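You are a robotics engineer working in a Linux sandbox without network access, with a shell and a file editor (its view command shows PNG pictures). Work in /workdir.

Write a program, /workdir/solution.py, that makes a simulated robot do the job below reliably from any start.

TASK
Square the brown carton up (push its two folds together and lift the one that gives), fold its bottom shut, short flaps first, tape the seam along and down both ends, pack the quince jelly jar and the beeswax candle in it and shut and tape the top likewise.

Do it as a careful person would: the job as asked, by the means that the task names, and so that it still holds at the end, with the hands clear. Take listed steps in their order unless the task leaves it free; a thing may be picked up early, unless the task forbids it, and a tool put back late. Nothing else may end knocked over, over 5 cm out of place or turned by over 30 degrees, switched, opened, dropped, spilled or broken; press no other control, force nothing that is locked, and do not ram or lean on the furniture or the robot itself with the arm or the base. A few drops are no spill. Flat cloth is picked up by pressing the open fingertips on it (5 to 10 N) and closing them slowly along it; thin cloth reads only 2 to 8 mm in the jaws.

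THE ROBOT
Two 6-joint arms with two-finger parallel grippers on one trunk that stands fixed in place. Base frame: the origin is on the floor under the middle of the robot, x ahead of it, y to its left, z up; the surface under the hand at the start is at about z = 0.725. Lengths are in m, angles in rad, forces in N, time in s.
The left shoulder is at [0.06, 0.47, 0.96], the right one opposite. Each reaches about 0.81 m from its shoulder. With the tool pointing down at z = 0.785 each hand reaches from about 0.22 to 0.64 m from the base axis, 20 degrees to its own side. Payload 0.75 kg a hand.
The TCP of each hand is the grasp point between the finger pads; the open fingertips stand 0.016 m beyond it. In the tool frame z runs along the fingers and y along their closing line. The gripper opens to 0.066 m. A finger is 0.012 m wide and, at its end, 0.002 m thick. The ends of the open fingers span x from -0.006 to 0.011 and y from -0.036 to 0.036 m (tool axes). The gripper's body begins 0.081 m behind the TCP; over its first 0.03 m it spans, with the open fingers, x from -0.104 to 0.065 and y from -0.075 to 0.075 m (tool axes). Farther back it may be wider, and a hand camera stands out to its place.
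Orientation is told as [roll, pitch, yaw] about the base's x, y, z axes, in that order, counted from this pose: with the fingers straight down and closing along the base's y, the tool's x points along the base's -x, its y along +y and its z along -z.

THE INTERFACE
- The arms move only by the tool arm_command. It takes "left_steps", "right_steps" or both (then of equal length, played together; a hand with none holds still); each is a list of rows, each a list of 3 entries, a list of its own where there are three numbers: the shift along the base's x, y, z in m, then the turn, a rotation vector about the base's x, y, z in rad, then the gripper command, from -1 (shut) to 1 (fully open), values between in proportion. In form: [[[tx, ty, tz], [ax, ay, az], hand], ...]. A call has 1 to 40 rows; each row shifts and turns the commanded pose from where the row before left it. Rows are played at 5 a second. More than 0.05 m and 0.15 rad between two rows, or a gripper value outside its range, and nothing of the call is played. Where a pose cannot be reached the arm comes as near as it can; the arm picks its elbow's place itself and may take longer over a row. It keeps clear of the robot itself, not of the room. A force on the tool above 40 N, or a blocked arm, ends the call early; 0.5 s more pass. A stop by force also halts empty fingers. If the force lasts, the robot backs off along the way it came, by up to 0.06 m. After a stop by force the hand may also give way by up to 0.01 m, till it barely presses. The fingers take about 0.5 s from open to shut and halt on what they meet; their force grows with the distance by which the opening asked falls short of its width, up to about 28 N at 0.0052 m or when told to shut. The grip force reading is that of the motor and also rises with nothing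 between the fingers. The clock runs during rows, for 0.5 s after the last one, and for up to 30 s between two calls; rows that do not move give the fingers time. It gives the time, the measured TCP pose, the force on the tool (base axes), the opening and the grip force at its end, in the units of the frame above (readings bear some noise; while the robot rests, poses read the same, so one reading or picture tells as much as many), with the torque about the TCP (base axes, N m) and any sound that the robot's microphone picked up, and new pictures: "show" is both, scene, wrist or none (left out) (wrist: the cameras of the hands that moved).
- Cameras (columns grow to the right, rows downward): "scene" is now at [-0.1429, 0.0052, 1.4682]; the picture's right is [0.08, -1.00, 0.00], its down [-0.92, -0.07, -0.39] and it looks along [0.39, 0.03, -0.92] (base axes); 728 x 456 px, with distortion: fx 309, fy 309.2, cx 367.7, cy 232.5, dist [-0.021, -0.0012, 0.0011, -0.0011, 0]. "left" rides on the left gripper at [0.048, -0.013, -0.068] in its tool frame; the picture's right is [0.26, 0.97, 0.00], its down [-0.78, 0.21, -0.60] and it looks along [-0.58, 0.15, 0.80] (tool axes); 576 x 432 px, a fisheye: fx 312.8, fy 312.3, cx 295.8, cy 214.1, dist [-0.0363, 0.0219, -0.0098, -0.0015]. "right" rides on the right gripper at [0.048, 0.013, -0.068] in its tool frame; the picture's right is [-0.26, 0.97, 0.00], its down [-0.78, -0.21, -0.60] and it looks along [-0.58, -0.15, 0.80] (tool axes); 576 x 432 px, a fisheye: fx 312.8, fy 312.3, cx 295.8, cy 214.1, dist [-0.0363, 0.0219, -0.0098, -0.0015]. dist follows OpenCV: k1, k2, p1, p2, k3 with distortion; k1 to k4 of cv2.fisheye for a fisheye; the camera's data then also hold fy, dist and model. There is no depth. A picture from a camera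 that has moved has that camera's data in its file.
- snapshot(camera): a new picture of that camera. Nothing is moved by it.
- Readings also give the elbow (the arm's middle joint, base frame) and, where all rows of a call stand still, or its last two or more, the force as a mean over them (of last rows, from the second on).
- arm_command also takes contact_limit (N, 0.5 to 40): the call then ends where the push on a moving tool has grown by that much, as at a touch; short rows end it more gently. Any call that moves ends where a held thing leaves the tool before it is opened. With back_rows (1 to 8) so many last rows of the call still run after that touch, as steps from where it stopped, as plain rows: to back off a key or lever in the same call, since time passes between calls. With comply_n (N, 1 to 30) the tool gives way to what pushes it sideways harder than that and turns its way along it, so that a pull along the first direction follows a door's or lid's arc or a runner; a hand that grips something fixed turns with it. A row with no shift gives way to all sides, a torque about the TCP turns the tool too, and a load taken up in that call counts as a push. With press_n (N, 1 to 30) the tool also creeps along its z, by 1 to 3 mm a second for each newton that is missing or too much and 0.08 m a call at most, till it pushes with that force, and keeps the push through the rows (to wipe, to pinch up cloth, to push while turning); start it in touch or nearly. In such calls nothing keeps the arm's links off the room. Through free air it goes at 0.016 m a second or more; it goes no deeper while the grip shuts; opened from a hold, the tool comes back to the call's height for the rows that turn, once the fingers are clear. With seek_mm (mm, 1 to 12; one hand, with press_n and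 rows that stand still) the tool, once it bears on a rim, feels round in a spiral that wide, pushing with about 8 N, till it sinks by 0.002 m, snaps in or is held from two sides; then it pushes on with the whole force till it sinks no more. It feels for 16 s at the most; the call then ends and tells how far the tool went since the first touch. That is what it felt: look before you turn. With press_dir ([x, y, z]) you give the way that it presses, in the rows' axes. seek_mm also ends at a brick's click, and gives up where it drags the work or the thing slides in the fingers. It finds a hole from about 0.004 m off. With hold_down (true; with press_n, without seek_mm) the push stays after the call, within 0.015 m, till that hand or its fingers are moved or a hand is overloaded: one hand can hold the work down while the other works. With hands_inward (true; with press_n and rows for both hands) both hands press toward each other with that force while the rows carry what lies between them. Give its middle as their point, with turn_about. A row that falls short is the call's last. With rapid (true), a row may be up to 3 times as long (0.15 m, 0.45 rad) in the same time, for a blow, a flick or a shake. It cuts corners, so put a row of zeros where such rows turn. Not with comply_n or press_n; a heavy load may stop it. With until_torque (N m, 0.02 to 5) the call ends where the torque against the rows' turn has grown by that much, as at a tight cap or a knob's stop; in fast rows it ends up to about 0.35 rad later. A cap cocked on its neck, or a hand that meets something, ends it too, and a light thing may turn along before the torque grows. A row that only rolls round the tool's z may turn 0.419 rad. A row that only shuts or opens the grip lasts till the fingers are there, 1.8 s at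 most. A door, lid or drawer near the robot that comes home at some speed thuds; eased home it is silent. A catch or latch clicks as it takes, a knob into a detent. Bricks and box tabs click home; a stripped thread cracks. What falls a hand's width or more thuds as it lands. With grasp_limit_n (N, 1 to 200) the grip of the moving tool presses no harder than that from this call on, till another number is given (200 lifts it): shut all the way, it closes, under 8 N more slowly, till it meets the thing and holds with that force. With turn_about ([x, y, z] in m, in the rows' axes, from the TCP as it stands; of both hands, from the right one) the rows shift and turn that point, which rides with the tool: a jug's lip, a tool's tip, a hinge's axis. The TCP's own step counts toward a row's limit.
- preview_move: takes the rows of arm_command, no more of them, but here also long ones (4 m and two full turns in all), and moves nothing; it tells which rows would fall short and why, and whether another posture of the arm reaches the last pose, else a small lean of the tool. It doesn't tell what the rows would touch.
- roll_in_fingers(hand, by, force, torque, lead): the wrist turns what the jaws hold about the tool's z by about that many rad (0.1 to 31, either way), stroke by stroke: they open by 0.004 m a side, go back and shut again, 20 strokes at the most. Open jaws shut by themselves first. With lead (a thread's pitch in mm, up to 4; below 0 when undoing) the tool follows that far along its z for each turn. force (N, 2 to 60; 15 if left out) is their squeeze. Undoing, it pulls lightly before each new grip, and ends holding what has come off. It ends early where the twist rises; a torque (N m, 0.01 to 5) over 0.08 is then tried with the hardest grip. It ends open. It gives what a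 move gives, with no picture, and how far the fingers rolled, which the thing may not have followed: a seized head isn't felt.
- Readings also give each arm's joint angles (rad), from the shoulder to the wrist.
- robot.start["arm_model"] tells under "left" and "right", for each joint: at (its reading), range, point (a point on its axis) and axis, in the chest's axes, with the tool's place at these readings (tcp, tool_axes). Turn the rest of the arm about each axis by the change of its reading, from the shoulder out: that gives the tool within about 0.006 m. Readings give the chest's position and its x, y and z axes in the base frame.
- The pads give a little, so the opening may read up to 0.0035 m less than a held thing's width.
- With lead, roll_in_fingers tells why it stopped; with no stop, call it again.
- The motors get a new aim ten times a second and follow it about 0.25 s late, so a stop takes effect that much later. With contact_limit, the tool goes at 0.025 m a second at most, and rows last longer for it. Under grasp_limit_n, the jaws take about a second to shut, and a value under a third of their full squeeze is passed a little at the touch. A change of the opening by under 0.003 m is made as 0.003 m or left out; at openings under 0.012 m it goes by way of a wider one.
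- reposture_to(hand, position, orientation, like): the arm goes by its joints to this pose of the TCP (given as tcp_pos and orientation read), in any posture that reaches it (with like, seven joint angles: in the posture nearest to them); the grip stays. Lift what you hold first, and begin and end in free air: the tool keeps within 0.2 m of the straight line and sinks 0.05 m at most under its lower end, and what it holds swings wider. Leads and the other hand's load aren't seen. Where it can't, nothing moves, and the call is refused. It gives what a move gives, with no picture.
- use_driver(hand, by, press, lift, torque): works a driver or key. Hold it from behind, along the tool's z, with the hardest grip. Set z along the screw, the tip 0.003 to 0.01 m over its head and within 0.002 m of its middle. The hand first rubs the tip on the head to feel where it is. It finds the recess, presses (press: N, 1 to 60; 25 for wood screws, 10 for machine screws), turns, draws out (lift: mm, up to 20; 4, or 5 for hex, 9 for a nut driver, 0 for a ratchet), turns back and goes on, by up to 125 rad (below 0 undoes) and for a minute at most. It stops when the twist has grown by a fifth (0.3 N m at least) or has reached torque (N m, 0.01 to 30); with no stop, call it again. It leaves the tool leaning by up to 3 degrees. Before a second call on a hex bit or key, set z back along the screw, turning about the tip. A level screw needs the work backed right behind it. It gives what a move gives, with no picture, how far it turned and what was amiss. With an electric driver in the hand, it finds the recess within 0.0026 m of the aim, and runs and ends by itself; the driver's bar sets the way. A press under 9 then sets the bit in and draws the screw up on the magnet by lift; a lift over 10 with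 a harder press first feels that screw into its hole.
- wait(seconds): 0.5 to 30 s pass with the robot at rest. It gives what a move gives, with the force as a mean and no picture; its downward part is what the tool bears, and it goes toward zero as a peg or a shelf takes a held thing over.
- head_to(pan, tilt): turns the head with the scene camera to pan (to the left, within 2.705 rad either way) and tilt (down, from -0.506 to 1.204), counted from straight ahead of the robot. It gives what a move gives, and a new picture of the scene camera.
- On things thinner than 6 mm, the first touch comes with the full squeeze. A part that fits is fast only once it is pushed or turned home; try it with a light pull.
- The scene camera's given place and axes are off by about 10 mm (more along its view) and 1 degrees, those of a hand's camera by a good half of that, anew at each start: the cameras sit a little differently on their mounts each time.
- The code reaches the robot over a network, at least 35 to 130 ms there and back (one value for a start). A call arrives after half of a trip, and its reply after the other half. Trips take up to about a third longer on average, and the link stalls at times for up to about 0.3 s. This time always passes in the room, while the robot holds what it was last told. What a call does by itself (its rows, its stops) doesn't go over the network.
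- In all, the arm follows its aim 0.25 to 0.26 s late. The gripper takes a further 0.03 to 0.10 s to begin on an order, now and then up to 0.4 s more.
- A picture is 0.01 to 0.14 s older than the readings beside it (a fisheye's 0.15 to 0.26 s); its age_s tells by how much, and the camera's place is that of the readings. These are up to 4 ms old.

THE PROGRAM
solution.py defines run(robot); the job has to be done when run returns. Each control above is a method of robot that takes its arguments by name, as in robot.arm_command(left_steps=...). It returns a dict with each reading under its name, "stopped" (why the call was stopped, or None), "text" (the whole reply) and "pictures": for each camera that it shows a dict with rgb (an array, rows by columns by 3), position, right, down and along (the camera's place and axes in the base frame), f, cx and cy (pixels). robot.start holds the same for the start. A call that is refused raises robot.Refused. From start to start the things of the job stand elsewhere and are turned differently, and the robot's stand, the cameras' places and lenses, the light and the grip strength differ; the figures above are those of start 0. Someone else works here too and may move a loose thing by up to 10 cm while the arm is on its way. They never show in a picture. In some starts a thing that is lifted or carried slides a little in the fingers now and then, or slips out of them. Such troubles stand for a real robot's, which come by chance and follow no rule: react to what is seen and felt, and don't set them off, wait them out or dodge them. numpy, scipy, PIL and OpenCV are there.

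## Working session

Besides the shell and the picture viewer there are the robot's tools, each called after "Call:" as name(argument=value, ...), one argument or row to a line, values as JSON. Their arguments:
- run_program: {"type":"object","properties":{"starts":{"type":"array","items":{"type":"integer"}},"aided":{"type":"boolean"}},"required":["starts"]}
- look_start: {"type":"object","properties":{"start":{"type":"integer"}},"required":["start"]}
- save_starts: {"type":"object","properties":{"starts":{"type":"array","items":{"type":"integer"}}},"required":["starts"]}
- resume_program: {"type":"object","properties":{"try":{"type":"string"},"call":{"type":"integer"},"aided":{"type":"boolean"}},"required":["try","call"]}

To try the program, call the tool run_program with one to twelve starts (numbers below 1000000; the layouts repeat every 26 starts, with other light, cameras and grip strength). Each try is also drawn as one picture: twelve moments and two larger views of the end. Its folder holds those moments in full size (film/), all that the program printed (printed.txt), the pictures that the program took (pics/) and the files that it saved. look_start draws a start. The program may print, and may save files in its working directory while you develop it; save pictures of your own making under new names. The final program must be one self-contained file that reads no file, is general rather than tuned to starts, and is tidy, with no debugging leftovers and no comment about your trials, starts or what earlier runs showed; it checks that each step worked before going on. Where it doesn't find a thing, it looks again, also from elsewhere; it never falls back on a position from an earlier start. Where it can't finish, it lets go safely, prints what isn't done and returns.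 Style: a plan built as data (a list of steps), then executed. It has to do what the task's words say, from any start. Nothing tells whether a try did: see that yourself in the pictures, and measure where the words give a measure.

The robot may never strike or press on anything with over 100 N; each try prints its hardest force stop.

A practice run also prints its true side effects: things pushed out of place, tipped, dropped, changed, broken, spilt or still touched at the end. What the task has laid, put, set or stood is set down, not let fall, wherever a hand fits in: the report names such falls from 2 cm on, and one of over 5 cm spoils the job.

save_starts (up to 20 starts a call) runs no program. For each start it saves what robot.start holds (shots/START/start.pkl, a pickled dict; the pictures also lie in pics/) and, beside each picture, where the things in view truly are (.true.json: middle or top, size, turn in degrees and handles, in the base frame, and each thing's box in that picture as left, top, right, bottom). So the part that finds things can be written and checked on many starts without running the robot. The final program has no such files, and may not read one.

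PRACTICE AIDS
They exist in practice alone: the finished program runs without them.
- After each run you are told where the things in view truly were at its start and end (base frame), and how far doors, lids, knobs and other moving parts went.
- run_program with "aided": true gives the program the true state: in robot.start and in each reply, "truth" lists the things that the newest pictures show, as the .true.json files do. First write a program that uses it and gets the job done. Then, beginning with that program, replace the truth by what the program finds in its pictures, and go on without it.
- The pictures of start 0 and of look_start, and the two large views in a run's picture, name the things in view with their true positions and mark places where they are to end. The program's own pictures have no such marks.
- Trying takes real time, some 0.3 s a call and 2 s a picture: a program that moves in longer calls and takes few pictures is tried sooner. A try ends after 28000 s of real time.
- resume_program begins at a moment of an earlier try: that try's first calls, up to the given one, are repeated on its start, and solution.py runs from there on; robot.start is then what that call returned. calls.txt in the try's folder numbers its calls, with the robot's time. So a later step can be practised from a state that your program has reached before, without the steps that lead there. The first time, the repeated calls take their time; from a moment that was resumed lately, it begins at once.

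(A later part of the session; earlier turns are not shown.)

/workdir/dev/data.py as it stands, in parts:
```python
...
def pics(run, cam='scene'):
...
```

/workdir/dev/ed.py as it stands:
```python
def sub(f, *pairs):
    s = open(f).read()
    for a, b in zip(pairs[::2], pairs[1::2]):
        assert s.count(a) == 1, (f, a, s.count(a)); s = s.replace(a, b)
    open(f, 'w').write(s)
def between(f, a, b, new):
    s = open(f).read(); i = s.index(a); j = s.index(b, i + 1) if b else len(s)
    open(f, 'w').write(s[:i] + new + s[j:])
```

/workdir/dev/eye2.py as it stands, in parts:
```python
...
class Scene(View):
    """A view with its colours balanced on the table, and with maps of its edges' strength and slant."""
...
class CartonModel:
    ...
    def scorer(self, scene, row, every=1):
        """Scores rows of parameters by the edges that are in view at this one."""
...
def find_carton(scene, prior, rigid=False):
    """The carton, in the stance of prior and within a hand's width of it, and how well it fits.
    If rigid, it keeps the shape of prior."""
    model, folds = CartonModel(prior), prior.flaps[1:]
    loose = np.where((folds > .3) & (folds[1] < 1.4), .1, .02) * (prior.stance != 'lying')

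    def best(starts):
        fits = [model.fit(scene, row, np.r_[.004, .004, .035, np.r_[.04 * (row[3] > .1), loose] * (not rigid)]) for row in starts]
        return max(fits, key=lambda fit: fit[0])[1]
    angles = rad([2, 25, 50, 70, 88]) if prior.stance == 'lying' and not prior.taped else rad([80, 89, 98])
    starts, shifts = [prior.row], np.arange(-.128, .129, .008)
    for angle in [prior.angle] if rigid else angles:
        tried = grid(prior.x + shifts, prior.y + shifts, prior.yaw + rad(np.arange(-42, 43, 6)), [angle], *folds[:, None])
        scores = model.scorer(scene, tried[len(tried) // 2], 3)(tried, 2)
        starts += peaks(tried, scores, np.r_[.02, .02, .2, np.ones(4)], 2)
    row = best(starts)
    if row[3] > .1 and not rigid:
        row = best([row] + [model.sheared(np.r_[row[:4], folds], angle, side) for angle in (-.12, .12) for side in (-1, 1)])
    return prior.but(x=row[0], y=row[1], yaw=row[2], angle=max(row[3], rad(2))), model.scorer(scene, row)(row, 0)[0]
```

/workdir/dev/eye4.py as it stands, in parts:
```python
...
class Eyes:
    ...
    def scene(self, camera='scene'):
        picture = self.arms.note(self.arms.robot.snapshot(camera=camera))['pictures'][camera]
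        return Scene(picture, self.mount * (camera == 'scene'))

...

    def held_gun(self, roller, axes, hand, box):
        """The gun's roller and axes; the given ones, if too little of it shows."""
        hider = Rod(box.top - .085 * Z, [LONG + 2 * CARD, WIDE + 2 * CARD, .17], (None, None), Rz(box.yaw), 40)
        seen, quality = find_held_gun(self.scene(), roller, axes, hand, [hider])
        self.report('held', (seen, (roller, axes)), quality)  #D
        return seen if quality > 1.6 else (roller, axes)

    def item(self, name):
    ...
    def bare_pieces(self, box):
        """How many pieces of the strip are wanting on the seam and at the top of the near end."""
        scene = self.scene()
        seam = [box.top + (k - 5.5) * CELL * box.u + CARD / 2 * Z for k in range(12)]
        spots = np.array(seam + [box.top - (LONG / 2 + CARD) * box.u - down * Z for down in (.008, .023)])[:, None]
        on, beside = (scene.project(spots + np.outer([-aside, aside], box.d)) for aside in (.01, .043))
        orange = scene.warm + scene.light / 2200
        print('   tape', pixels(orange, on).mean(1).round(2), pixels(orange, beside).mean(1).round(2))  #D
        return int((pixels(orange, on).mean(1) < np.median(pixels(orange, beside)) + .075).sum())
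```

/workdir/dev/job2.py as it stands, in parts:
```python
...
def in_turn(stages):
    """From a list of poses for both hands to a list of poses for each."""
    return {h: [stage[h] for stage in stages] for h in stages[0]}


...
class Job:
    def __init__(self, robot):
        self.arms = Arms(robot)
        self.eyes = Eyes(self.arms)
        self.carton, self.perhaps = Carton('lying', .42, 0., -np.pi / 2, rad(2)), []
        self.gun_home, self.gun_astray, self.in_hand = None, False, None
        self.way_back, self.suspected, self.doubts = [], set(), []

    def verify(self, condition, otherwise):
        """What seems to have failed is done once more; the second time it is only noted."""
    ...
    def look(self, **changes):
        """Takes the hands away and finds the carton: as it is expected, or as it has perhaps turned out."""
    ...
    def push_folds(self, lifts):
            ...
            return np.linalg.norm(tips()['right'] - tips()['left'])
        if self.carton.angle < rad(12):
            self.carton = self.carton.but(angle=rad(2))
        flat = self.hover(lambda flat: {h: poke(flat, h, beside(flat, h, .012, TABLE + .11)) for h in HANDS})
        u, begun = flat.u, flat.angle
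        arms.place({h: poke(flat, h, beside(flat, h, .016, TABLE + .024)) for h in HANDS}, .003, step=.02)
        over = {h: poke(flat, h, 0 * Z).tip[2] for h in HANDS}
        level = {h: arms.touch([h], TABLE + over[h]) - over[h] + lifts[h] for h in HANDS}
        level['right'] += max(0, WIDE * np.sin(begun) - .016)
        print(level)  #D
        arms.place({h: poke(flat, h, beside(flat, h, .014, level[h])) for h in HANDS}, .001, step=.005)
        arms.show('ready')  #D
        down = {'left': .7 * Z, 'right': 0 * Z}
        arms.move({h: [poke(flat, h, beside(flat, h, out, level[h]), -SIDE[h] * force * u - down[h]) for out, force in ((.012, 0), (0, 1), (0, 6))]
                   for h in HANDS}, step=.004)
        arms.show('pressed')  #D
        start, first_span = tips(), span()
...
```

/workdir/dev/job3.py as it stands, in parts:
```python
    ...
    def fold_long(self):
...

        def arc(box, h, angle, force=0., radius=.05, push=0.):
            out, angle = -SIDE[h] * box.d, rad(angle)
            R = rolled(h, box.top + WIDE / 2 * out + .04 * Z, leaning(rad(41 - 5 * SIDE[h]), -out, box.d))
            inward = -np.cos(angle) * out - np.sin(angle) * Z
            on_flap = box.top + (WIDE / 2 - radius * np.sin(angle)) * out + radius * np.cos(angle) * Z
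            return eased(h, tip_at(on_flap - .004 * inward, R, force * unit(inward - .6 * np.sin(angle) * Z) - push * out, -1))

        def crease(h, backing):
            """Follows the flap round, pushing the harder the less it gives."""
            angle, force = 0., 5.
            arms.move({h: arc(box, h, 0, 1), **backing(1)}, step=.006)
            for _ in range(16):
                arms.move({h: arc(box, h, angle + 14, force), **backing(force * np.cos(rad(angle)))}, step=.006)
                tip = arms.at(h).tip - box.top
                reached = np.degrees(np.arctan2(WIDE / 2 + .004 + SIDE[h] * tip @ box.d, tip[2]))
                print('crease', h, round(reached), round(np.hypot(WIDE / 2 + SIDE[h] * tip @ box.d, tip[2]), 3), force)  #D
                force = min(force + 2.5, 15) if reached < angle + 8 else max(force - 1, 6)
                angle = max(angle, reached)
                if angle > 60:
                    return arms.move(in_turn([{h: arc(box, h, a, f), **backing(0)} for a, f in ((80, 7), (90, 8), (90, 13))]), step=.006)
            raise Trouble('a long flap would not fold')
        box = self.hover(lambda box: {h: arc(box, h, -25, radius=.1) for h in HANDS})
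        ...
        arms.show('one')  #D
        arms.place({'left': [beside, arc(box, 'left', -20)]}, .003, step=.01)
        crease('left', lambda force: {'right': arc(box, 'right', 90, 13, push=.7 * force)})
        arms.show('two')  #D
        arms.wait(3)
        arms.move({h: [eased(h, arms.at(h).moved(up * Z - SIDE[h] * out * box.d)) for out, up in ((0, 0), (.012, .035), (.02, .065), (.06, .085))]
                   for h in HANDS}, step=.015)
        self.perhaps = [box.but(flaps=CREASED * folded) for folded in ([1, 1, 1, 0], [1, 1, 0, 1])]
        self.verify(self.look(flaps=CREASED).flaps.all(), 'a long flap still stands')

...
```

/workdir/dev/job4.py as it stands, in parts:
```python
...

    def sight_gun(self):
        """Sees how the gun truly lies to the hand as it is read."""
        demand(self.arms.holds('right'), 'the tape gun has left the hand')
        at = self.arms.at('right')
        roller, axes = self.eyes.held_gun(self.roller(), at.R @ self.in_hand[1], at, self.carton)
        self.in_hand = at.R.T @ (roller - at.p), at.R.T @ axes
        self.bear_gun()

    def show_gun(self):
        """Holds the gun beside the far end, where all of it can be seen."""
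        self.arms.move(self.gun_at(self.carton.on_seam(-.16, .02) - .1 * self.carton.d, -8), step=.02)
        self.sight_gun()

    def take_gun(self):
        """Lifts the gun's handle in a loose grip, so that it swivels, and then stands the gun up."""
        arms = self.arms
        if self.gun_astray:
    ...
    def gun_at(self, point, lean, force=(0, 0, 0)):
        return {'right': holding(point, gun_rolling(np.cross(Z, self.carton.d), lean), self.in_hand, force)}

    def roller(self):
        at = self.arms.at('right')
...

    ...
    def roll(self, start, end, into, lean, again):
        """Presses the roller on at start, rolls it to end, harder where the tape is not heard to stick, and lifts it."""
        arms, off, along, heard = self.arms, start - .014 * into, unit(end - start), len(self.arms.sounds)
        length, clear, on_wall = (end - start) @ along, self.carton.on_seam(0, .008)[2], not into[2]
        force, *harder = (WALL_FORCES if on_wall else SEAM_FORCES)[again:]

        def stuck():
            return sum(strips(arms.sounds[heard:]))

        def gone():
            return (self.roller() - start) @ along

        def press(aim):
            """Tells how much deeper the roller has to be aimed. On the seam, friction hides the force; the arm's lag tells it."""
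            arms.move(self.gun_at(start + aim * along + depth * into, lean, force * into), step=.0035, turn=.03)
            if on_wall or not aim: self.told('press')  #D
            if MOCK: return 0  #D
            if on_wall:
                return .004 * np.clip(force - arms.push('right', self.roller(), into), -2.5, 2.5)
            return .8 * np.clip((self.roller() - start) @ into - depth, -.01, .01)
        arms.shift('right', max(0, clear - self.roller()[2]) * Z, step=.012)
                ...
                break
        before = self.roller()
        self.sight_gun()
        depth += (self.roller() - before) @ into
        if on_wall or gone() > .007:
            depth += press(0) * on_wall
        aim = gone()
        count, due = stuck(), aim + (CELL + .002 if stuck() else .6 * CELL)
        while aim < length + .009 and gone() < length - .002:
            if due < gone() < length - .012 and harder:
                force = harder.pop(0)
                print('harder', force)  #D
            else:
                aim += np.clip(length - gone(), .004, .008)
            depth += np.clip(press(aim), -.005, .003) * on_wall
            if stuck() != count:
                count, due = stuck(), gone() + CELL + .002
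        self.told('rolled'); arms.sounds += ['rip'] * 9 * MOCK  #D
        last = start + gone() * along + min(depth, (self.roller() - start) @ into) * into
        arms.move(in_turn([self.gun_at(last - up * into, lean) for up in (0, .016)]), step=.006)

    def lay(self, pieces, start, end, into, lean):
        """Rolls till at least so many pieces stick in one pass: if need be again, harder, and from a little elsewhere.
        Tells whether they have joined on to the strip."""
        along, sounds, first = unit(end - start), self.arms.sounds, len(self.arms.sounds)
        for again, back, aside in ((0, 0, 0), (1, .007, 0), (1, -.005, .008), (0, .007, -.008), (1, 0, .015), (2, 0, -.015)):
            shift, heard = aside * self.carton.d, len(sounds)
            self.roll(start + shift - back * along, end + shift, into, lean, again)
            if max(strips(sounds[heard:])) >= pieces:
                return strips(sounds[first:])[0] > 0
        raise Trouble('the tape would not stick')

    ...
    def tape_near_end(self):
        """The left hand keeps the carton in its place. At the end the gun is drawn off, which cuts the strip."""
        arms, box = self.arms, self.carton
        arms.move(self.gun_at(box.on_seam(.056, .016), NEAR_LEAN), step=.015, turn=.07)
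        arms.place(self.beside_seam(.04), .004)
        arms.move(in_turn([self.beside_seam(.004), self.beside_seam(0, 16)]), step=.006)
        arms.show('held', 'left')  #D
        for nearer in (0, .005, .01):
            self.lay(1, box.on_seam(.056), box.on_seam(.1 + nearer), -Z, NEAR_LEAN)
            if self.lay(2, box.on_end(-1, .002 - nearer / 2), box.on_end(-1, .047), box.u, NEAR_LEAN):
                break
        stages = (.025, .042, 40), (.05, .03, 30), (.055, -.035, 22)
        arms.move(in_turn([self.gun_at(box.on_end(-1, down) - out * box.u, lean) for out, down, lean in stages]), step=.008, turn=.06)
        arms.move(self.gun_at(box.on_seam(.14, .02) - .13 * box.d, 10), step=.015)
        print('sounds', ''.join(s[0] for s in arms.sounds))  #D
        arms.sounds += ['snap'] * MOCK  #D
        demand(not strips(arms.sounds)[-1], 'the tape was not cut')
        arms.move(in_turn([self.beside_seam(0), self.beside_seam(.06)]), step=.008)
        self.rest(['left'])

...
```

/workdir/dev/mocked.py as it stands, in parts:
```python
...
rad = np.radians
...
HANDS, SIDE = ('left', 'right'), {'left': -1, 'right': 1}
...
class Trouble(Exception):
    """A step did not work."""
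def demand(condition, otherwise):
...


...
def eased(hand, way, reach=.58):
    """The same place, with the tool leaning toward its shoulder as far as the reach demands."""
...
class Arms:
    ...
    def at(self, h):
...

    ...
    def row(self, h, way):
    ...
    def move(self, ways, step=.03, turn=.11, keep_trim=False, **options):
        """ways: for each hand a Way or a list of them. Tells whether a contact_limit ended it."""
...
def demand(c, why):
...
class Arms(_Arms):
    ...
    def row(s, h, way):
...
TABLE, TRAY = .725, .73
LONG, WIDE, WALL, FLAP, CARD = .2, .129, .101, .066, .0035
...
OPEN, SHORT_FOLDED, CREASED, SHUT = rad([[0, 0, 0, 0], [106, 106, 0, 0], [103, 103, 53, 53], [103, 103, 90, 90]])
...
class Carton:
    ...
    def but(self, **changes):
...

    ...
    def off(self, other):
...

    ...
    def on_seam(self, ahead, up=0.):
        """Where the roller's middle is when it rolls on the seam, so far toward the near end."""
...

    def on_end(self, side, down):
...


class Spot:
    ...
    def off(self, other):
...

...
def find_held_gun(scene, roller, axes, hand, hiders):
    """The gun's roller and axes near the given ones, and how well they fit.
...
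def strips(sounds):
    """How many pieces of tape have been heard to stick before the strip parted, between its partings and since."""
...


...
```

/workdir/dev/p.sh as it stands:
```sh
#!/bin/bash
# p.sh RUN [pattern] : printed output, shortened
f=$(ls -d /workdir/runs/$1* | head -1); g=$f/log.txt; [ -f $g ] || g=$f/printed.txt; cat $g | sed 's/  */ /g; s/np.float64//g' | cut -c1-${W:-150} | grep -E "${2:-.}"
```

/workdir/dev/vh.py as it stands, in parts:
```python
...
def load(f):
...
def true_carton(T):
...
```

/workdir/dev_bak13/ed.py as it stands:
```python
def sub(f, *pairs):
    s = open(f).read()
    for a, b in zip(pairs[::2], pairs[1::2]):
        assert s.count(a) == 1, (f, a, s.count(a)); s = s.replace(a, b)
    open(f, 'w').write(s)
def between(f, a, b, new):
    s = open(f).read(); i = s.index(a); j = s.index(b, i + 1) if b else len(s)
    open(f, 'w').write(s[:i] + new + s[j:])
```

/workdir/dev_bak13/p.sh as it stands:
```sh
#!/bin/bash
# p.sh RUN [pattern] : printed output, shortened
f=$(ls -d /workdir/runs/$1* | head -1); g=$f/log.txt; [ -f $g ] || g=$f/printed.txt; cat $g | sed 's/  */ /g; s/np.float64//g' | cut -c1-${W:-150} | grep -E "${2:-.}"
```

```bash
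cd /workdir/dev; ls ../runs/090_start21/pics | grep png | tr '\n' ' '; W=120 ./p.sh 090 'crease|two'; python3 tc.py 090_start21 225 250 | cut -c1-150 | awk 'NR%2==0' | head -30; cat mont.py
```

```text
136_scene.png 152_scene.png 153_left.png 154_right.png 156_scene.png 157_left.png 158_right.png 160_scene.png 161_left.png 162_right.png 164_scene.png 165_left.png 166_right.png 168_scene.png 169_left.png 170_right.png 172_scene.png 173_left.png 174_right.png 181_scene.png crease right 10 0.047 5.0
crease right 20 0.044 6
crease right 31 0.042 6
crease right 46 0.039 6
crease right 62 0.042 6
crease left -11 0.049 5.0
crease left -10 0.049 7.5
crease left -7 0.05 10.0
crease left 10 0.052 12.5
crease left 37 0.06 11.5
crease left 60 0.051 10.5
two l t 240.6 p [ 0.412 -0.041 0.923] e [ 4. 3. 16.] [-1. -0. 0.] F [-3.9, 10.4, 25.6] op 0.0
two r t 240.6 p [ 0.377 -0.084 0.912] e [-0. -1. 4.] [ 0. -0. -0.] F [-3.5, -3.8, 24.1] op 0.0
227.1 box 397 -62 -38  87 t90 [107 107  91  -0] L    2  80  34 F  4  0 -2 R   -3 -22   8 F -0 -4 22  
229.2 box 397 -62 -38  87 t90 [107 107  91   2] L    7  76  48 F  6  3  1 R   -3 -22   8 F  0 -6 23  
231.7 box 397 -62 -38  87 t90 [107 107  91  11] L    8  71  47 F -1  9 -0 R   -3 -22   8 F -1-11 26  
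234.6 box 397 -62 -38  87 t90 [107 107  91  35] L    4  54  52 F -3 11  1 R   -3 -22   8 F  0-12 23  
237.7 box 397 -61 -38  87 t90 [107 106  91  85] L   -2  16  27 F -2  3  5 R   -2 -21   8 F -0 -5 21  
244.2 box 397 -62 -38  87 t90 [108   ?  91  91] L    0  14  20 F -9  5 25 R   -2 -21   8 F  0 -5 24  
248.1 box 396 -65 -38  87 t90 [106   ?  54  52] L    7  78 105 F  2  1 -1 R   -5 -80  92 F -0  3 -1  
import sys
from PIL import Image, ImageDraw
def mont(files, cols=3, scale=1.0, out='/workdir/v/a.png', crop=None, rot=False):
    ims=[Image.open(f).convert('RGB') for f in files]
    if rot: ims=[i.rotate(180) if 'scene' not in f else i for i,f in zip(ims,files)]
    if crop: ims=[i.crop(crop) for i in ims]
    ims=[i.resize((int(i.width*scale),int(i.height*scale)),Image.LANCZOS) for i in ims]
    w=max(i.width for i in ims); h=max(i.height for i in ims)
    W=Image.new('RGB',(w*min(cols,len(ims)),h*((len(ims)+cols-1)//cols)))
    for k,(i,f) in enumerate(zip(ims,files)):
        ImageDraw.Draw(i).text((3,3),f.split('/')[-1],fill=(0,255,255))
        W.paste(i,((k%cols)*w,(k//cols)*h))
    W.save(out)
if __name__=='__main__':
    import argparse
    a=argparse.ArgumentParser(); a.add_argument('files',nargs='+'); a.add_argument('-c',type=int,default=3); a.add_argument('-s',type=float,default=1); a.add_argument('-o',default='/workdir/v/a.png'); a.add_argument('-k'); a.add_argument('-r',action='store_true')
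    a=a.parse_args(); mont(a.files,a.c,a.s,a.o,tuple(map(int,a.k.split(','))) if a.k else None,a.r)
```

```bash
cd /workdir/dev; P=../runs/090_start21/pics; python3 mont.py $P/164_scene.png $P/168_scene.png $P/172_scene.png -k 270,130,510,330 -s 2 -o /workdir/v/b.png; python3 mont.py $P/165_left.png $P/169_left.png $P/173_left.png $P/166_right.png $P/170_right.png $P/174_right.png -s .83 -r -o /workdir/v/c.png; python3 mont.py /workdir/v/b.png /workdir/v/c.png -c 1 -s 1; python3 -c "
from PIL import Image
a=Image.open('/workdir/v/b.png');b=Image.open('/workdir/v/c.png');W=Image.new('RGB',(1440,a.height+b.height));W.paste(a,(0,0));W.paste(b,(0,a.height));W.save('/workdir/v/a.png')"
```

```text
(no output)
```

View /workdir/v/a.png

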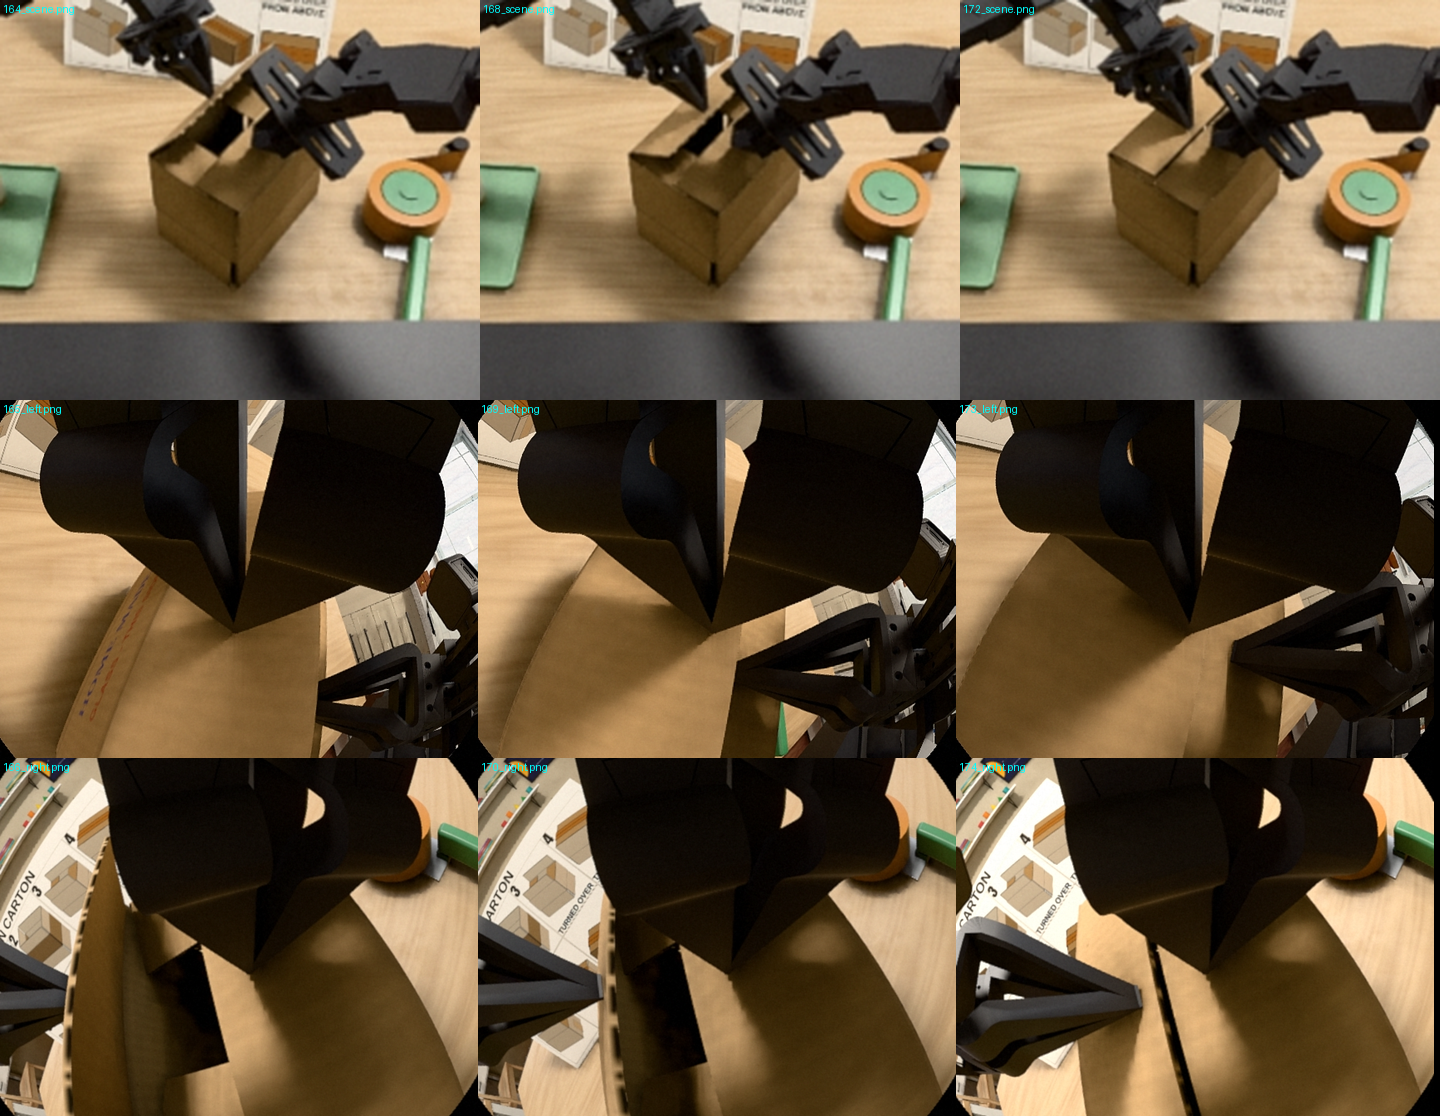

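```bash
cd /workdir/dev; cat vh.py | cut -c1-220; for r in ../runs/08[2-9]*; do echo -n "$(basename $r):$(ls $r/pics | grep -c scene.png) "; done
```

```text
import numpy as np, cv2, json, glob, pickle, time, sys
from PIL import Image
from scipy.optimize import least_squares
from scipy.spatial import cKDTree
np.set_printoptions(precision=3, suppress=True, linewidth=200)
import os
for _f in ['head.py', 'kin_old.py', 'kin.py', 'arms.py', 'model.py', 'job1.py'] + sorted(glob.glob('/workdir/dev/eye[0-9].py')): exec(compile(open(os.path.join('/workdir/dev', _f)).read(), _f, 'exec'))
from data import pics
def load(f):
    d = json.load(open(f[:-4] + '.json')); d['rgb'] = np.array(Image.open(f).convert('RGB')); return d
def shot(n):
    f = f'/workdir/shots/{n}/pics/000_scene.png'; T = json.load(open(f[:-4] + '.true.json')); T = T if isinstance(T, list) else T['things']
    return load(f), {x['name'].replace('brown carton ', ''): x for x in T}
def true_carton(T):
    exs = [s * np.array(T[n]['axis']) for n, s in (('front bottom flap', -1), ('back bottom flap', 1), ('front top flap', 1), ('back top flap', -1)) if n in T]
    eys = [-np.array(T[n]['axis']) for n in ('left wall', 'back wall', 'right wall') if n in T]
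    w = [T[n]['now'] for n in ('left wall', 'right wall') if n in T] + [180 - T[n]['now'] for n in ('back wall',) if n in T]
    if not exs or not eys or 'brown carton' not in T: return None
    ex = unit(np.mean(exs, 0)); ey = np.mean(eys, 0); ey = unit(ey - ex * (ey @ ex)); ez = np.cross(ex, ey); th = rad(w[0])
    d = np.cos(th) * ex + np.sin(th) * ez; c = np.array(T['brown carton']['centre']) + .0018 * ez + .0645 * d
    g = lambda n, e, df=0: rad(T[f'{n} {e} flap']['now']) if f'{n} {e} flap' in T else df
    if abs(ez[2]) > .998:
        u = ex if ex[1] < 0 else -ex; d = d if d[2] > 0 else -d
        return Carton('lying', c[0], c[1], np.arctan2(u[1], u[0]), np.arccos(u @ d), taped=g('front', 'bottom') > 1.4 or g('back', 'bottom') > 1.4)
    if abs(ey[2]) > .998:
        st = 'inverted' if ey[2] < 0 else 'upright'; e = 'bottom' if st == 'inverted' else 'top'
        u = ex if ex[1] < 0 else -ex; far = np.cross(Z, u); lo = ('front', 'back') if d @ far > 0 else ('back', 'front'); d = d if d @ far > 0 else -d
        l = [g(lo[0], e, g(lo[1], e)), g(lo[1], e, g(lo[0], e))]; s = g('left', e, g('right', e, 1.8 if max(l) > .3 else 0))
        return Carton(st, c[0], c[1], np.arctan2(u[1], u[0]), np.arccos(u @ d), [s, s] + l)
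def overlay(scene, pts, col=(0, 255, 255), im=None, s=3):
    if im is None: im = cv2.resize(scene.rgb.astype(np.uint8), None, fx=s, fy=s, interpolation=cv2.INTER_CUBIC)
    for q in scene.project(pts): cv2.circle(im, (int((q[0] + .5) * s), int((q[1] + .5) * s)), 1, col, -1)
    return im
def carton_pts(scene, c):
    m = CartonModel(c); row = np.r_[c.x, c.y, c.yaw, c.angle, c.flaps[1:]]; o, a = m.axes(row)
    return (o[0] + m.points @ a[0])[m.in_view(row, scene.place)]
_cal = {}
def cal(run):
    if run not in _cal:
        P = [load(p['file']) for p in pics(run) if p['call'] == 'head_to']; m = camera_mount(P); _cal[run] = m
    return _cal[run]
082_start1:0 082_start15:0 082_start2:0 082_start5:0 083_start5:0 084_start5:0 085_start5:0 086_start1:0 087_start2:106 087_start21:121 087_start4:66 087_start9:77 088_start4:15 089_start17:78 089_start21:76 089_start22:118 ls: cannot access '../runs/082_start1/pics': No such file or directory
ls: cannot access '../runs/082_start15/pics': No such file or directory
ls: cannot access '../runs/082_start2/pics': No such file or directory
ls: cannot access '../runs/082_start5/pics': No such file or directory
ls: cannot access '../runs/083_start5/pics': No such file or directory
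ls: cannot access '../runs/084_start5/pics': No such file or directory
ls: cannot access '../runs/085_start5/pics': No such file or directory
ls: cannot access '../runs/086_start1/pics': No such file or directory
```

```bash
cd /workdir/dev; python3 - <<'EOF'
from ed import *
sub('eye2.py', """    return prior.but(x=row[0], y=row[1], yaw=row[2], angle=max(row[3], rad(2))), model.scorer(scene, row)(row, 0)[0]""",
"""    found = prior.but(x=row[0], y=row[1], yaw=row[2], angle=max(row[3], rad(2)), flaps=row[[4, 4, 5, 6]])
    return found, model.scorer(scene, row)(row, 0)[0]""")
EOF
cat > t43.py <<'EOF'
from vh import *
for run in sys.argv[1:]:
    S = pickle.load(open(f'/workdir/runs/{run}/states.pkl', 'rb')); m = S[max(S)]['mount']
    for p in pics(run):
        if p['call'] != 'snapshot' or 'scene' not in p['file']: continue
        c = true_carton(p['truth'])
        if not c or c.stance == 'lying' or not .3 < min(c.flaps[2:]) < 1.1 or abs(p['last']['left_tcp_pos'][1]) < .35: continue
        sc = Scene(load(p['file']), m); out = []
        for f in ([103, 103, 53, 53], [103, 103, 53, 28], [103, 103, 28, 53]):
            t = time.time(); g, q = find_carton(sc, c.but(flaps=rad(f), x=c.x + .005, y=c.y - .004)); out.append('%s q%.2f e%.0f' % (np.degrees(g.flaps[1:]).round(), q, g.off(c) * 1e3))
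        print(run[4:], p['last']['clock'], c.stance[:3], np.degrees(c.flaps[1:]).round(), *out, '%.1fs' % (time.time() - t))
EOF
python3 t43.py 089_start21 089_start22 089_start17 087_start21 087_start2 087_start9 087_start4
```

```text
start21 250.0 inv [104.  54.  34.] [97. 63. 31.] q2.08 e4 [97. 60. 31.] q2.09 e4 [96. 57. 31.] q2.08 e5 1.0s
start21 283.2 inv [104.  54.  33.] [100.  55.  32.] q2.03 e3 [100.  55.  32.] q2.03 e3 [99. 54. 32.] q2.03 e3 0.9s
start21 321.5 inv [103.  54.  31.] [97. 56. 30.] q2.12 e5 [97. 57. 30.] q2.10 e5 [97. 54. 30.] q2.12 e5 1.1s
start21 551.0 inv [103.  54.  32.] [95. 58. 30.] q2.06 e5 [96. 58. 30.] q2.06 e5 [97. 56. 31.] q2.05 e5 1.0s
start21 786.5 inv [103.  54.  33.] [97. 52. 31.] q2.15 e4 [98. 51. 31.] q2.15 e4 [99. 53. 31.] q2.15 e4 1.0s
start21 823.6 inv [103.  54.  33.] [98. 49. 33.] q1.97 e1 [101.  50.  33.] q1.96 e2 [98. 48. 34.] q1.98 e1 1.1s
start22 269.6 inv [112.  54.  52.] [105.  53.  50.] q2.17 e2 [107.  55.  50.] q2.18 e1 [106.  53.  50.] q2.17 e2 1.1s
start22 790.3 upr [103.  54.  52.] [97. 56. 51.] q2.08 e3 [97. 56. 51.] q2.08 e3 [97. 56. 51.] q2.08 e3 0.8s
start17 240.2 inv [109.  54.  52.] [105.  54.  50.] q2.07 e2 [103.  51.  50.] q2.05 e2 [104.  51.  50.] q2.05 e2 1.2s
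start17 743.1 upr [103.  53.  52.] [101.  53.  50.] q2.09 e3 [101.  53.  50.] q2.09 e4 [101.  53.  50.] q2.09 e3 0.7s
start21 249.7 inv [104.  54.  45.] [101.  53.  45.] q2.04 e1 [101.  53.  45.] q2.04 e1 [101.  53.  45.] q2.04 e1 0.9s
start2 205.4 inv [108.  54.  51.] [107.  54.  48.] q2.06 e1 [106.  53.  48.] q2.04 e1 [101.  53.  48.] q2.06 e2 1.0s
start2 1020.0 upr [103.  53.  51.] [101.  52.  49.] q2.05 e2 [100.  52.  49.] q2.05 e2 [101.  52.  49.] q2.06 e2 0.7s
start9 202.0 inv [104.  53.  51.] [99. 52. 50.] q2.06 e1 [100.  51.  50.] q2.06 e1 [99. 52. 50.] q2.06 e1 1.0s
start9 714.0 upr [103.  53.  51.] [103.  53.  50.] q2.04 e2 [103.  53.  50.] q2.04 e2 [103.  53.  49.] q2.04 e2 0.7s
start4 273.6 inv [110.  54.  50.] [107.  55.  48.] q2.13 e3 [106.  55.  48.] q2.13 e2 [107.  55.  49.] q2.13 e2 1.0s
```

```bash
cd /workdir/dev; python3 - <<'EOF'
from ed import *
sub('job3.py', """            on_flap = box.top + (WIDE / 2 - radius * np.sin(angle)) * out + radius * np.cos(angle) * Z
            return eased(""", """            on_flap = box.top + (WIDE / 2 - radius * np.sin(angle)) * out + (radius * np.cos(angle) + self.droop[h]) * Z
            return eased(""",
"def arc(box, h, angle, force=0., radius=.05, push=0.):", "def arc(box, h, angle, force=0., radius=.047, push=0.):")
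between('job3.py', "            angle, force = 0., 5.\n", "            raise Trouble('a long flap would not fold')", '''            def reached():
                tip = arms.at(h).tip - box.top
                return np.degrees(np.arctan2(WIDE / 2 + .004 + SIDE[h] * tip @ box.d, tip[2] - self.droop[h]))
            arms.move({h: arc(box, h, 0, 1), **backing(1)}, step=.006)
            angle, force = reached(), 5.
            for _ in range(16):
                arms.move({h: arc(box, h, max(angle, 0) + 14, force), **backing(force * np.cos(rad(angle)))}, step=.006)
                tip = arms.at(h).tip - box.top; print('crease', h, round(reached()), round(np.hypot(WIDE / 2 + SIDE[h] * tip @ box.d, tip[2] - self.droop[h]), 3), force)  #D
                force = np.clip(force + min(2.5, (11 - reached() + angle) / 4), 6, 15)
                angle = max(angle, reached())
                if angle > 60:
                    return arms.move(in_turn([{h: arc(box, h, a, f), **backing(0)} for a, f in ((80, 7), (90, 8), (90, 13))]), step=.006)
''')
sub('job3.py', "self.verify(self.look(flaps=CREASED).flaps.all(), 'a long flap still stands')", "demand(self.look(flaps=CREASED).flaps[2:].min() > rad(41), 'a long flap has sprung back too far')")
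sub('job2.py', """        self.way_back, self.suspected, self.doubts = [], set(), []
""", """        self.way_back, self.suspected, self.doubts = [], set(), []
        self.droop = dict.fromkeys(HANDS, 0.)  # how far the fingertips lie below their reading when the hand leans far over
""", """        level['right'] += max(0""", """        self.droop = {h: np.clip(2 * (level[h] - lifts[h] - TABLE), -.012, .02) for h in HANDS}
        level['right'] += max(0""")
EOF
cat ed.py; sed -n 36,58p job3.py
```

```text
def sub(f, *pairs):
    s = open(f).read()
    for a, b in zip(pairs[::2], pairs[1::2]):
        assert s.count(a) == 1, (f, a, s.count(a)); s = s.replace(a, b)
    open(f, 'w').write(s)
def between(f, a, b, new):
    s = open(f).read(); i = s.index(a); j = s.index(b, i + 1) if b else len(s)
    open(f, 'w').write(s[:i] + new + s[j:])
            on_flap = box.top + (WIDE / 2 - radius * np.sin(angle)) * out + (radius * np.cos(angle) + self.droop[h]) * Z
            return eased(h, tip_at(on_flap - .004 * inward, R, force * unit(inward - .6 * np.sin(angle) * Z) - push * out, -1))

        def crease(h, backing):
            """Follows the flap round, pushing the harder the less it gives."""
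            def reached():
                tip = arms.at(h).tip - box.top
                return np.degrees(np.arctan2(WIDE / 2 + .004 + SIDE[h] * tip @ box.d, tip[2] - self.droop[h]))
            arms.move({h: arc(box, h, 0, 1), **backing(1)}, step=.006)
            angle, force = reached(), 5.
            for _ in range(16):
                arms.move({h: arc(box, h, max(angle, 0) + 14, force), **backing(force * np.cos(rad(angle)))}, step=.006)
                tip = arms.at(h).tip - box.top; print('crease', h, round(reached()), round(np.hypot(WIDE / 2 + SIDE[h] * tip @ box.d, tip[2] - self.droop[h]), 3), force)  #D
                force = np.clip(force + min(2.5, (11 - reached() + angle) / 4), 6, 15)
                angle = max(angle, reached())
                if angle > 60:
                    return arms.move(in_turn([{h: arc(box, h, a, f), **backing(0)} for a, f in ((80, 7), (90, 8), (90, 13))]), step=.006)
            raise Trouble('a long flap would not fold')
        box = self.hover(lambda box: {h: arc(box, h, -25, radius=.1) for h in HANDS})
        beside = arc(box, 'left', 0, radius=.015).moved(.018 * box.d)
        arms.place({'right': arc(box, 'right', -20), 'left': beside}, .003)
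        crease('right', lambda force: {'left': arc(box, 'left', 0, force, .015)})
        arms.show('one')  #D
```

```bash
cd /workdir/dev; python3 - <<'EOF'
from ed import *
sub('job3.py', "arms.move({h: arc(box, h, 0, 1), **backing(1)}, step=.006)", "arms.move({h: arc(box, h, np.degrees(box.flaps[2 + (h == 'left')]), 1), **backing(1)}, step=.006)")
sub('eye4.py', '''    def held_gun(self, roller, axes, hand, box):
        """The gun's roller and axes; the given ones, if too little of it shows."""
''', '''    def held_gun(self, roller, axes, hand, box, on_seam):
        """The gun's roller and axes; the given ones, if too little of it shows. The seam's height tells how far away it is."""
''', '''        seen, quality = find_held_gun(self.scene(), roller, axes, hand, [hider])
''', '''        scene = self.scene()
        seen, quality = find_held_gun(scene, roller, axes, hand, [hider])
''', '''        return seen if quality > 1.6 else (roller, axes)
''', '''        roller, axes = seen if quality > 1.6 else (roller, axes)
        ray = roller - scene.place
        return roller + on_seam * np.clip(box.on_seam(0)[2] - roller[2], -.02, .02) * ray / ray[2], axes
''')
sub('job4.py', "    def sight_gun(self):", "    def sight_gun(self, on_seam=False):", "at, self.carton)\n", "at, self.carton, on_seam)\n",
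'''harder where the tape is not heard to stick, and lifts it."""''', '''harder where the tape is not heard to stick, and lifts it.
        Tells whether it slipped over an edge on the way."""''',
'''        def press(aim):
''', '''        def sunk():
            return (self.roller() - start) @ into

        def press(aim):
''', "return .8 * np.clip((self.roller() - start) @ into - depth, -.01, .01)", "return .8 * np.clip(sunk() - depth, -.01, .01)",
'''        self.sight_gun()
        depth += (self.roller() - before) @ into
        if on_wall or gone() > .007:
            depth += press(0) * on_wall
''', '''        self.sight_gun(not on_wall)
        depth += (self.roller() - before) @ into
        if on_wall:
            depth += press(np.clip(gone(), 0, .007))
        elif gone() > .007:
            press(0)
''', "while aim < length + .009 and gone() < length - .002:", "while aim < length + .009 and gone() < length - .002 and sunk() < .03:",
'''        last = start + gone() * along + min(depth, (self.roller() - start) @ into) * into
        arms.move(in_turn([self.gun_at(last - up * into, lean) for up in (0, .016)]), step=.006)
''', '''        slipped, last = sunk() > .03 and gone() < length - .015, start + gone() * along + min(depth, sunk()) * into
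        arms.move(in_turn([self.gun_at(last - up * into, lean) for up in (0, .016)]), step=.006)
        return slipped
''',
'''            self.roll(start + shift - back * along, end + shift, into, lean, again)
            if max(strips(sounds[heard:])) >= pieces:
''', '''            if self.roll(start + shift - back * along, end + shift, into, lean, again):
                start = start + .014 * along
            elif max(strips(sounds[heard:])) >= pieces:
''', "box.on_end(-1, .002 - nearer / 2)", "box.on_end(-1, .005 - nearer / 2)")
EOF
cat truth.py; cat mock.py | head -90 | cut -c1-200
```

```text
def rect_pts(c, size, yaw):
    A = Rz(rad(yaw)); g = np.array(np.meshgrid(np.linspace(-.5, .5, 30) * size[0], np.linspace(-.5, .5, 30) * size[1], [0])).reshape(3, -1).T
    return (np.array(c) + g @ A.T)[:, :2]
class Eyes:
    def __init__(s, arms): s.b = s.arms = arms; s.began = 'RESUME' in globals(); s.mount = None
    def calibrate(s): pass
    def carton(s, priors):
        if s.began: return priors[0]
        s.began = 1; return true_carton(s.b.T)
    def carton_stayed(s, *c): return True
    gun_stayed = carton_stayed
    def item_under_hand(s, *a): return True
    def bare_pieces(s, box): return 0
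    def gun(s):
        g = s.b.T.get('green tape gun') or {'handles': [[.27, -.38, .754]], 'yaw': 0}
        if 'gun' in OPT and s.b.job.gun_astray: return Spot(s.b.job.gun_home.p + [*OPT['gun'][:2], 0], rad(OPT.pop('gun')[2]))
        return Spot(np.array(g['handles'][0]) + Rz(rad(g['yaw'])) @ (GUN_MASS + [.234, -.034, 0]), rad(g['yaw']))
    def held_gun(s, roller, axes, grip, box): return roller, axes
    def item(s, name): return Spot(np.r_[s.b.T[name]['centre'][:2], TRAY])
    def clutter(s):
        T = s.b.T; gun = s.gun(); a = np.linspace(0, 2 * np.pi, 24); ring = np.c_[np.cos(a), np.sin(a)]
        l = T.get('carton leaflet') or {'centre': [.7, 0, 0], 'size': [.42, .193], 'yaw': -90}
        leaf = rect_pts(l['centre'], l['size'], l['yaw']); tray = rect_pts(T['gift tray']['centre'], T['gift tray']['size'], T['gift tray']['yaw'])
        g = np.vstack([[-.11, .058] + .055 * ring, .012 * ring, np.linspace([-.295, .045], [-.17, .045], 10), np.linspace([-.07, .09], [-.01, .026], 8)])
        tall = np.vstack([leaf, gun.point(0 * Z)[:2] + g @ Rz(gun.yaw)[:2, :2].T] + [T[n]['centre'][:2] + .025 * ring for n in ('quince jelly jar', 'beeswax candle')])
        return np.vstack([tall, tray]), tall
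"""Kinematic dry run: python3 mock.py RUNDIR CALL  |  python3 mock.py shots/N"""
import sys, pickle, runpy, copy, json, os
sys.path.insert(0, '/workdir/dev')
from geo import *
GP = gun_pts()
class Mock:
    mock = True
    class Refused(Exception): pass
    def __init__(s, src, call=None):
        s.truth = {}
        if call is None:
            st = pickle.load(open(src + '/start.pkl', 'rb'))
            for c in ('scene', 'left', 'right'):
                for t in json.load(open(f'{src}/pics/000_{c}.true.json'))['things']: s.truth[t['name']] = t
        else:
            log = pickle.load(open(src + '/log.pkl', 'rb')); st = {}
            for n, kw, r in log[:call + 1 if call >= 0 else None]:
                st.update(r)
                for t in r.get('truth') or []: s.truth[t['name']] = t
        s.st = st; st['truth'] = list(s.truth.values()); s.start = copy.deepcopy(st); s.n = 0
        if call is not None and 'RESUME' in open('/workdir/dev/mocked.py').read()[:40000]: s.fix = True
        s.pose = {h: (np.array(st[h + '_tcp_pos']), rpy2R(st[h + '_orientation'])) for h in SH}
    def reply(s): s.n += 1; s.st['stopped'] = None; s.st['text'] = ''; s.st['mock'] = True; s.st['pictures'] = {'scene': None, 'left': None, 'right': None}; r = copy.deepcopy(s.st); r['pictures'] = {c
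    W = {}
    C = None
    def world(s, **kw):
        if 'carton' in kw:
            c = kw.pop('carton'); v = np.cross(c.t, c.u)
            if c.stance == 'lying': s.C = (c.c, np.column_stack([c.u, Z, c.t]), np.array([.1 + .0645 * abs(np.cos(c.angle)), .002 + .0645 * np.sin(c.angle), .1165]))
            else:
                up = .066 * max(np.cos(c.flaps).max(), 0); lo = .725; hi = c.top[2] + up
                s.C = (np.r_[c.c[:2], (lo + hi) / 2], np.column_stack([c.u, v, Z]), np.array([.1035, .068, (hi - lo) / 2]))
        s.W.update(kw)
    def clash(s, worst):
        P = {h: arm_pts(h, joints(s.st, h), s.st[h + '_opening']) for h in SH}; d = {}
        far = {h: P[h][np.linalg.norm(P[h] - s.pose[h][0], axis=1) > .045] for h in SH}
        d['hands'] = dpts(P['left'], P['right'])
        for h in SH:
            d[h + '-board'] = dboard(P[h]); d[h + '-table'] = far[h][:, 2].min() - .725
            if s.travel and s.C: d[h + '-travel'] = dbox(P[h], *s.C)
            for n, b in s.W.items():
                if n != 'gun' and b is not None: d[h + '-' + n] = dbox(far[h], *b)
        if s.W.get('gun') is not None:
            p, R = s.pose['right']; o, G = s.W['gun']; g = p + (o + GP @ G.T) @ R.T
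            d['gun-left'] = dpts(g, P['left']); d['gun-board'] = dboard(g); body = GP[:, 0] < -.03
            d['gun-table'] = g[:, 2].min() - .725
            for n, b in s.W.items():
                if n != 'gun' and b is not None: d['gun-' + n] = dbox(g[body], *b)
        for k, v in d.items(): worst[k] = min(worst.get(k, 9), v)
    def arm_command(s, **kw):
        hs = [h for h in SH if kw.get(h + '_steps')]; bad = {}; worst = {}
        n = len(kw[hs[0] + '_steps']); assert n <= 40
        touch = 'contact_limit' in kw
        import traceback; s.travel = any(f.name == 'travel' for f in traceback.extract_stack())
        if touch: n = max(1, int(n * .55))
        for i in range(n):
            for h in hs:
                t, a, g = kw[h + '_steps'][i]; p, R = s.pose[h]; q = joints(s.st, h)
                assert np.linalg.norm(t) <= .05 and np.linalg.norm(a) <= .15 and -1 <= g <= 1, (t, a, g)
                p = p + t; R = rot(a) @ R; qs = ik(h, p, R)
                if not qs: bad[h] = ('reach', p)
                else:
                    q1 = min(qs, key=lambda x: np.abs(x - q).sum())
                    if margin(q1) < 0 or np.abs(q1 - q).max() > .6: bad[h] = ('limit/jump', np.degrees(q).round(), np.degrees(q1).round())
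                    q = q1; worst[h + '-limit'] = min(worst.get(h + '-limit', 9), margin(q) / 5); worst[h + '-q5'] = min(worst.get(h + '-q5', 9), abs(q[4]) / 10)
                s.pose[h] = p, R; s.st[h + '_tcp_pos'] = np.round(p, 4).tolist(); s.st[h + '_orientation'] = R2rpy(R).tolist(); s.st[h + '_joint angles'] = np.insert(q, 2, 0).tolist()
                s.st[h + '_opening'] = round((g + 1) * .033, 4)
            s.clash(worst)
        if bad: print('!!!!!!', bad)
        near = {k: round(float(v), 3) for k, v in worst.items() if v < float(os.environ.get('NEAR', .015)) and (k.split('-')[0] not in SH or k.split('-')[0] in hs)}
        if near:
            import traceback
            st = [f for f in traceback.extract_stack() if 'mocked' in f.filename and f.name not in ('move', 'f', 'place', 'travel', 'settle', 'shift')]
            print('   ## near', f'{st[-1].name}:{st[-1].lineno}', near)
        s.st['clock'] = round(s.st['clock'] + .5 + .2 * n, 1)
        r = s.reply()
        if touch: r['stopped'] = 'touch'
        return r
    def reposture_to(s, hand, position, orientation, like):
        s.pose[hand] = np.array(position), rpy2R(orientation); s.st[hand + '_tcp_pos'] = position; s.st[hand + '_orientation'] = orientation; s.st[hand + '_joint angles'] = like
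        if margin(np.delete(like, 2)) < 0: print('!!!!! post', hand, np.degrees(like).round())
        return s.reply()
    def __getattr__(s, n): return lambda **kw: s.reply()
if __name__ == '__main__':
    runpy.run_path('/workdir/dev/mocked.py')['run'](Mock(sys.argv[1], int(sys.argv[2]) if len(sys.argv) > 2 else None))
```

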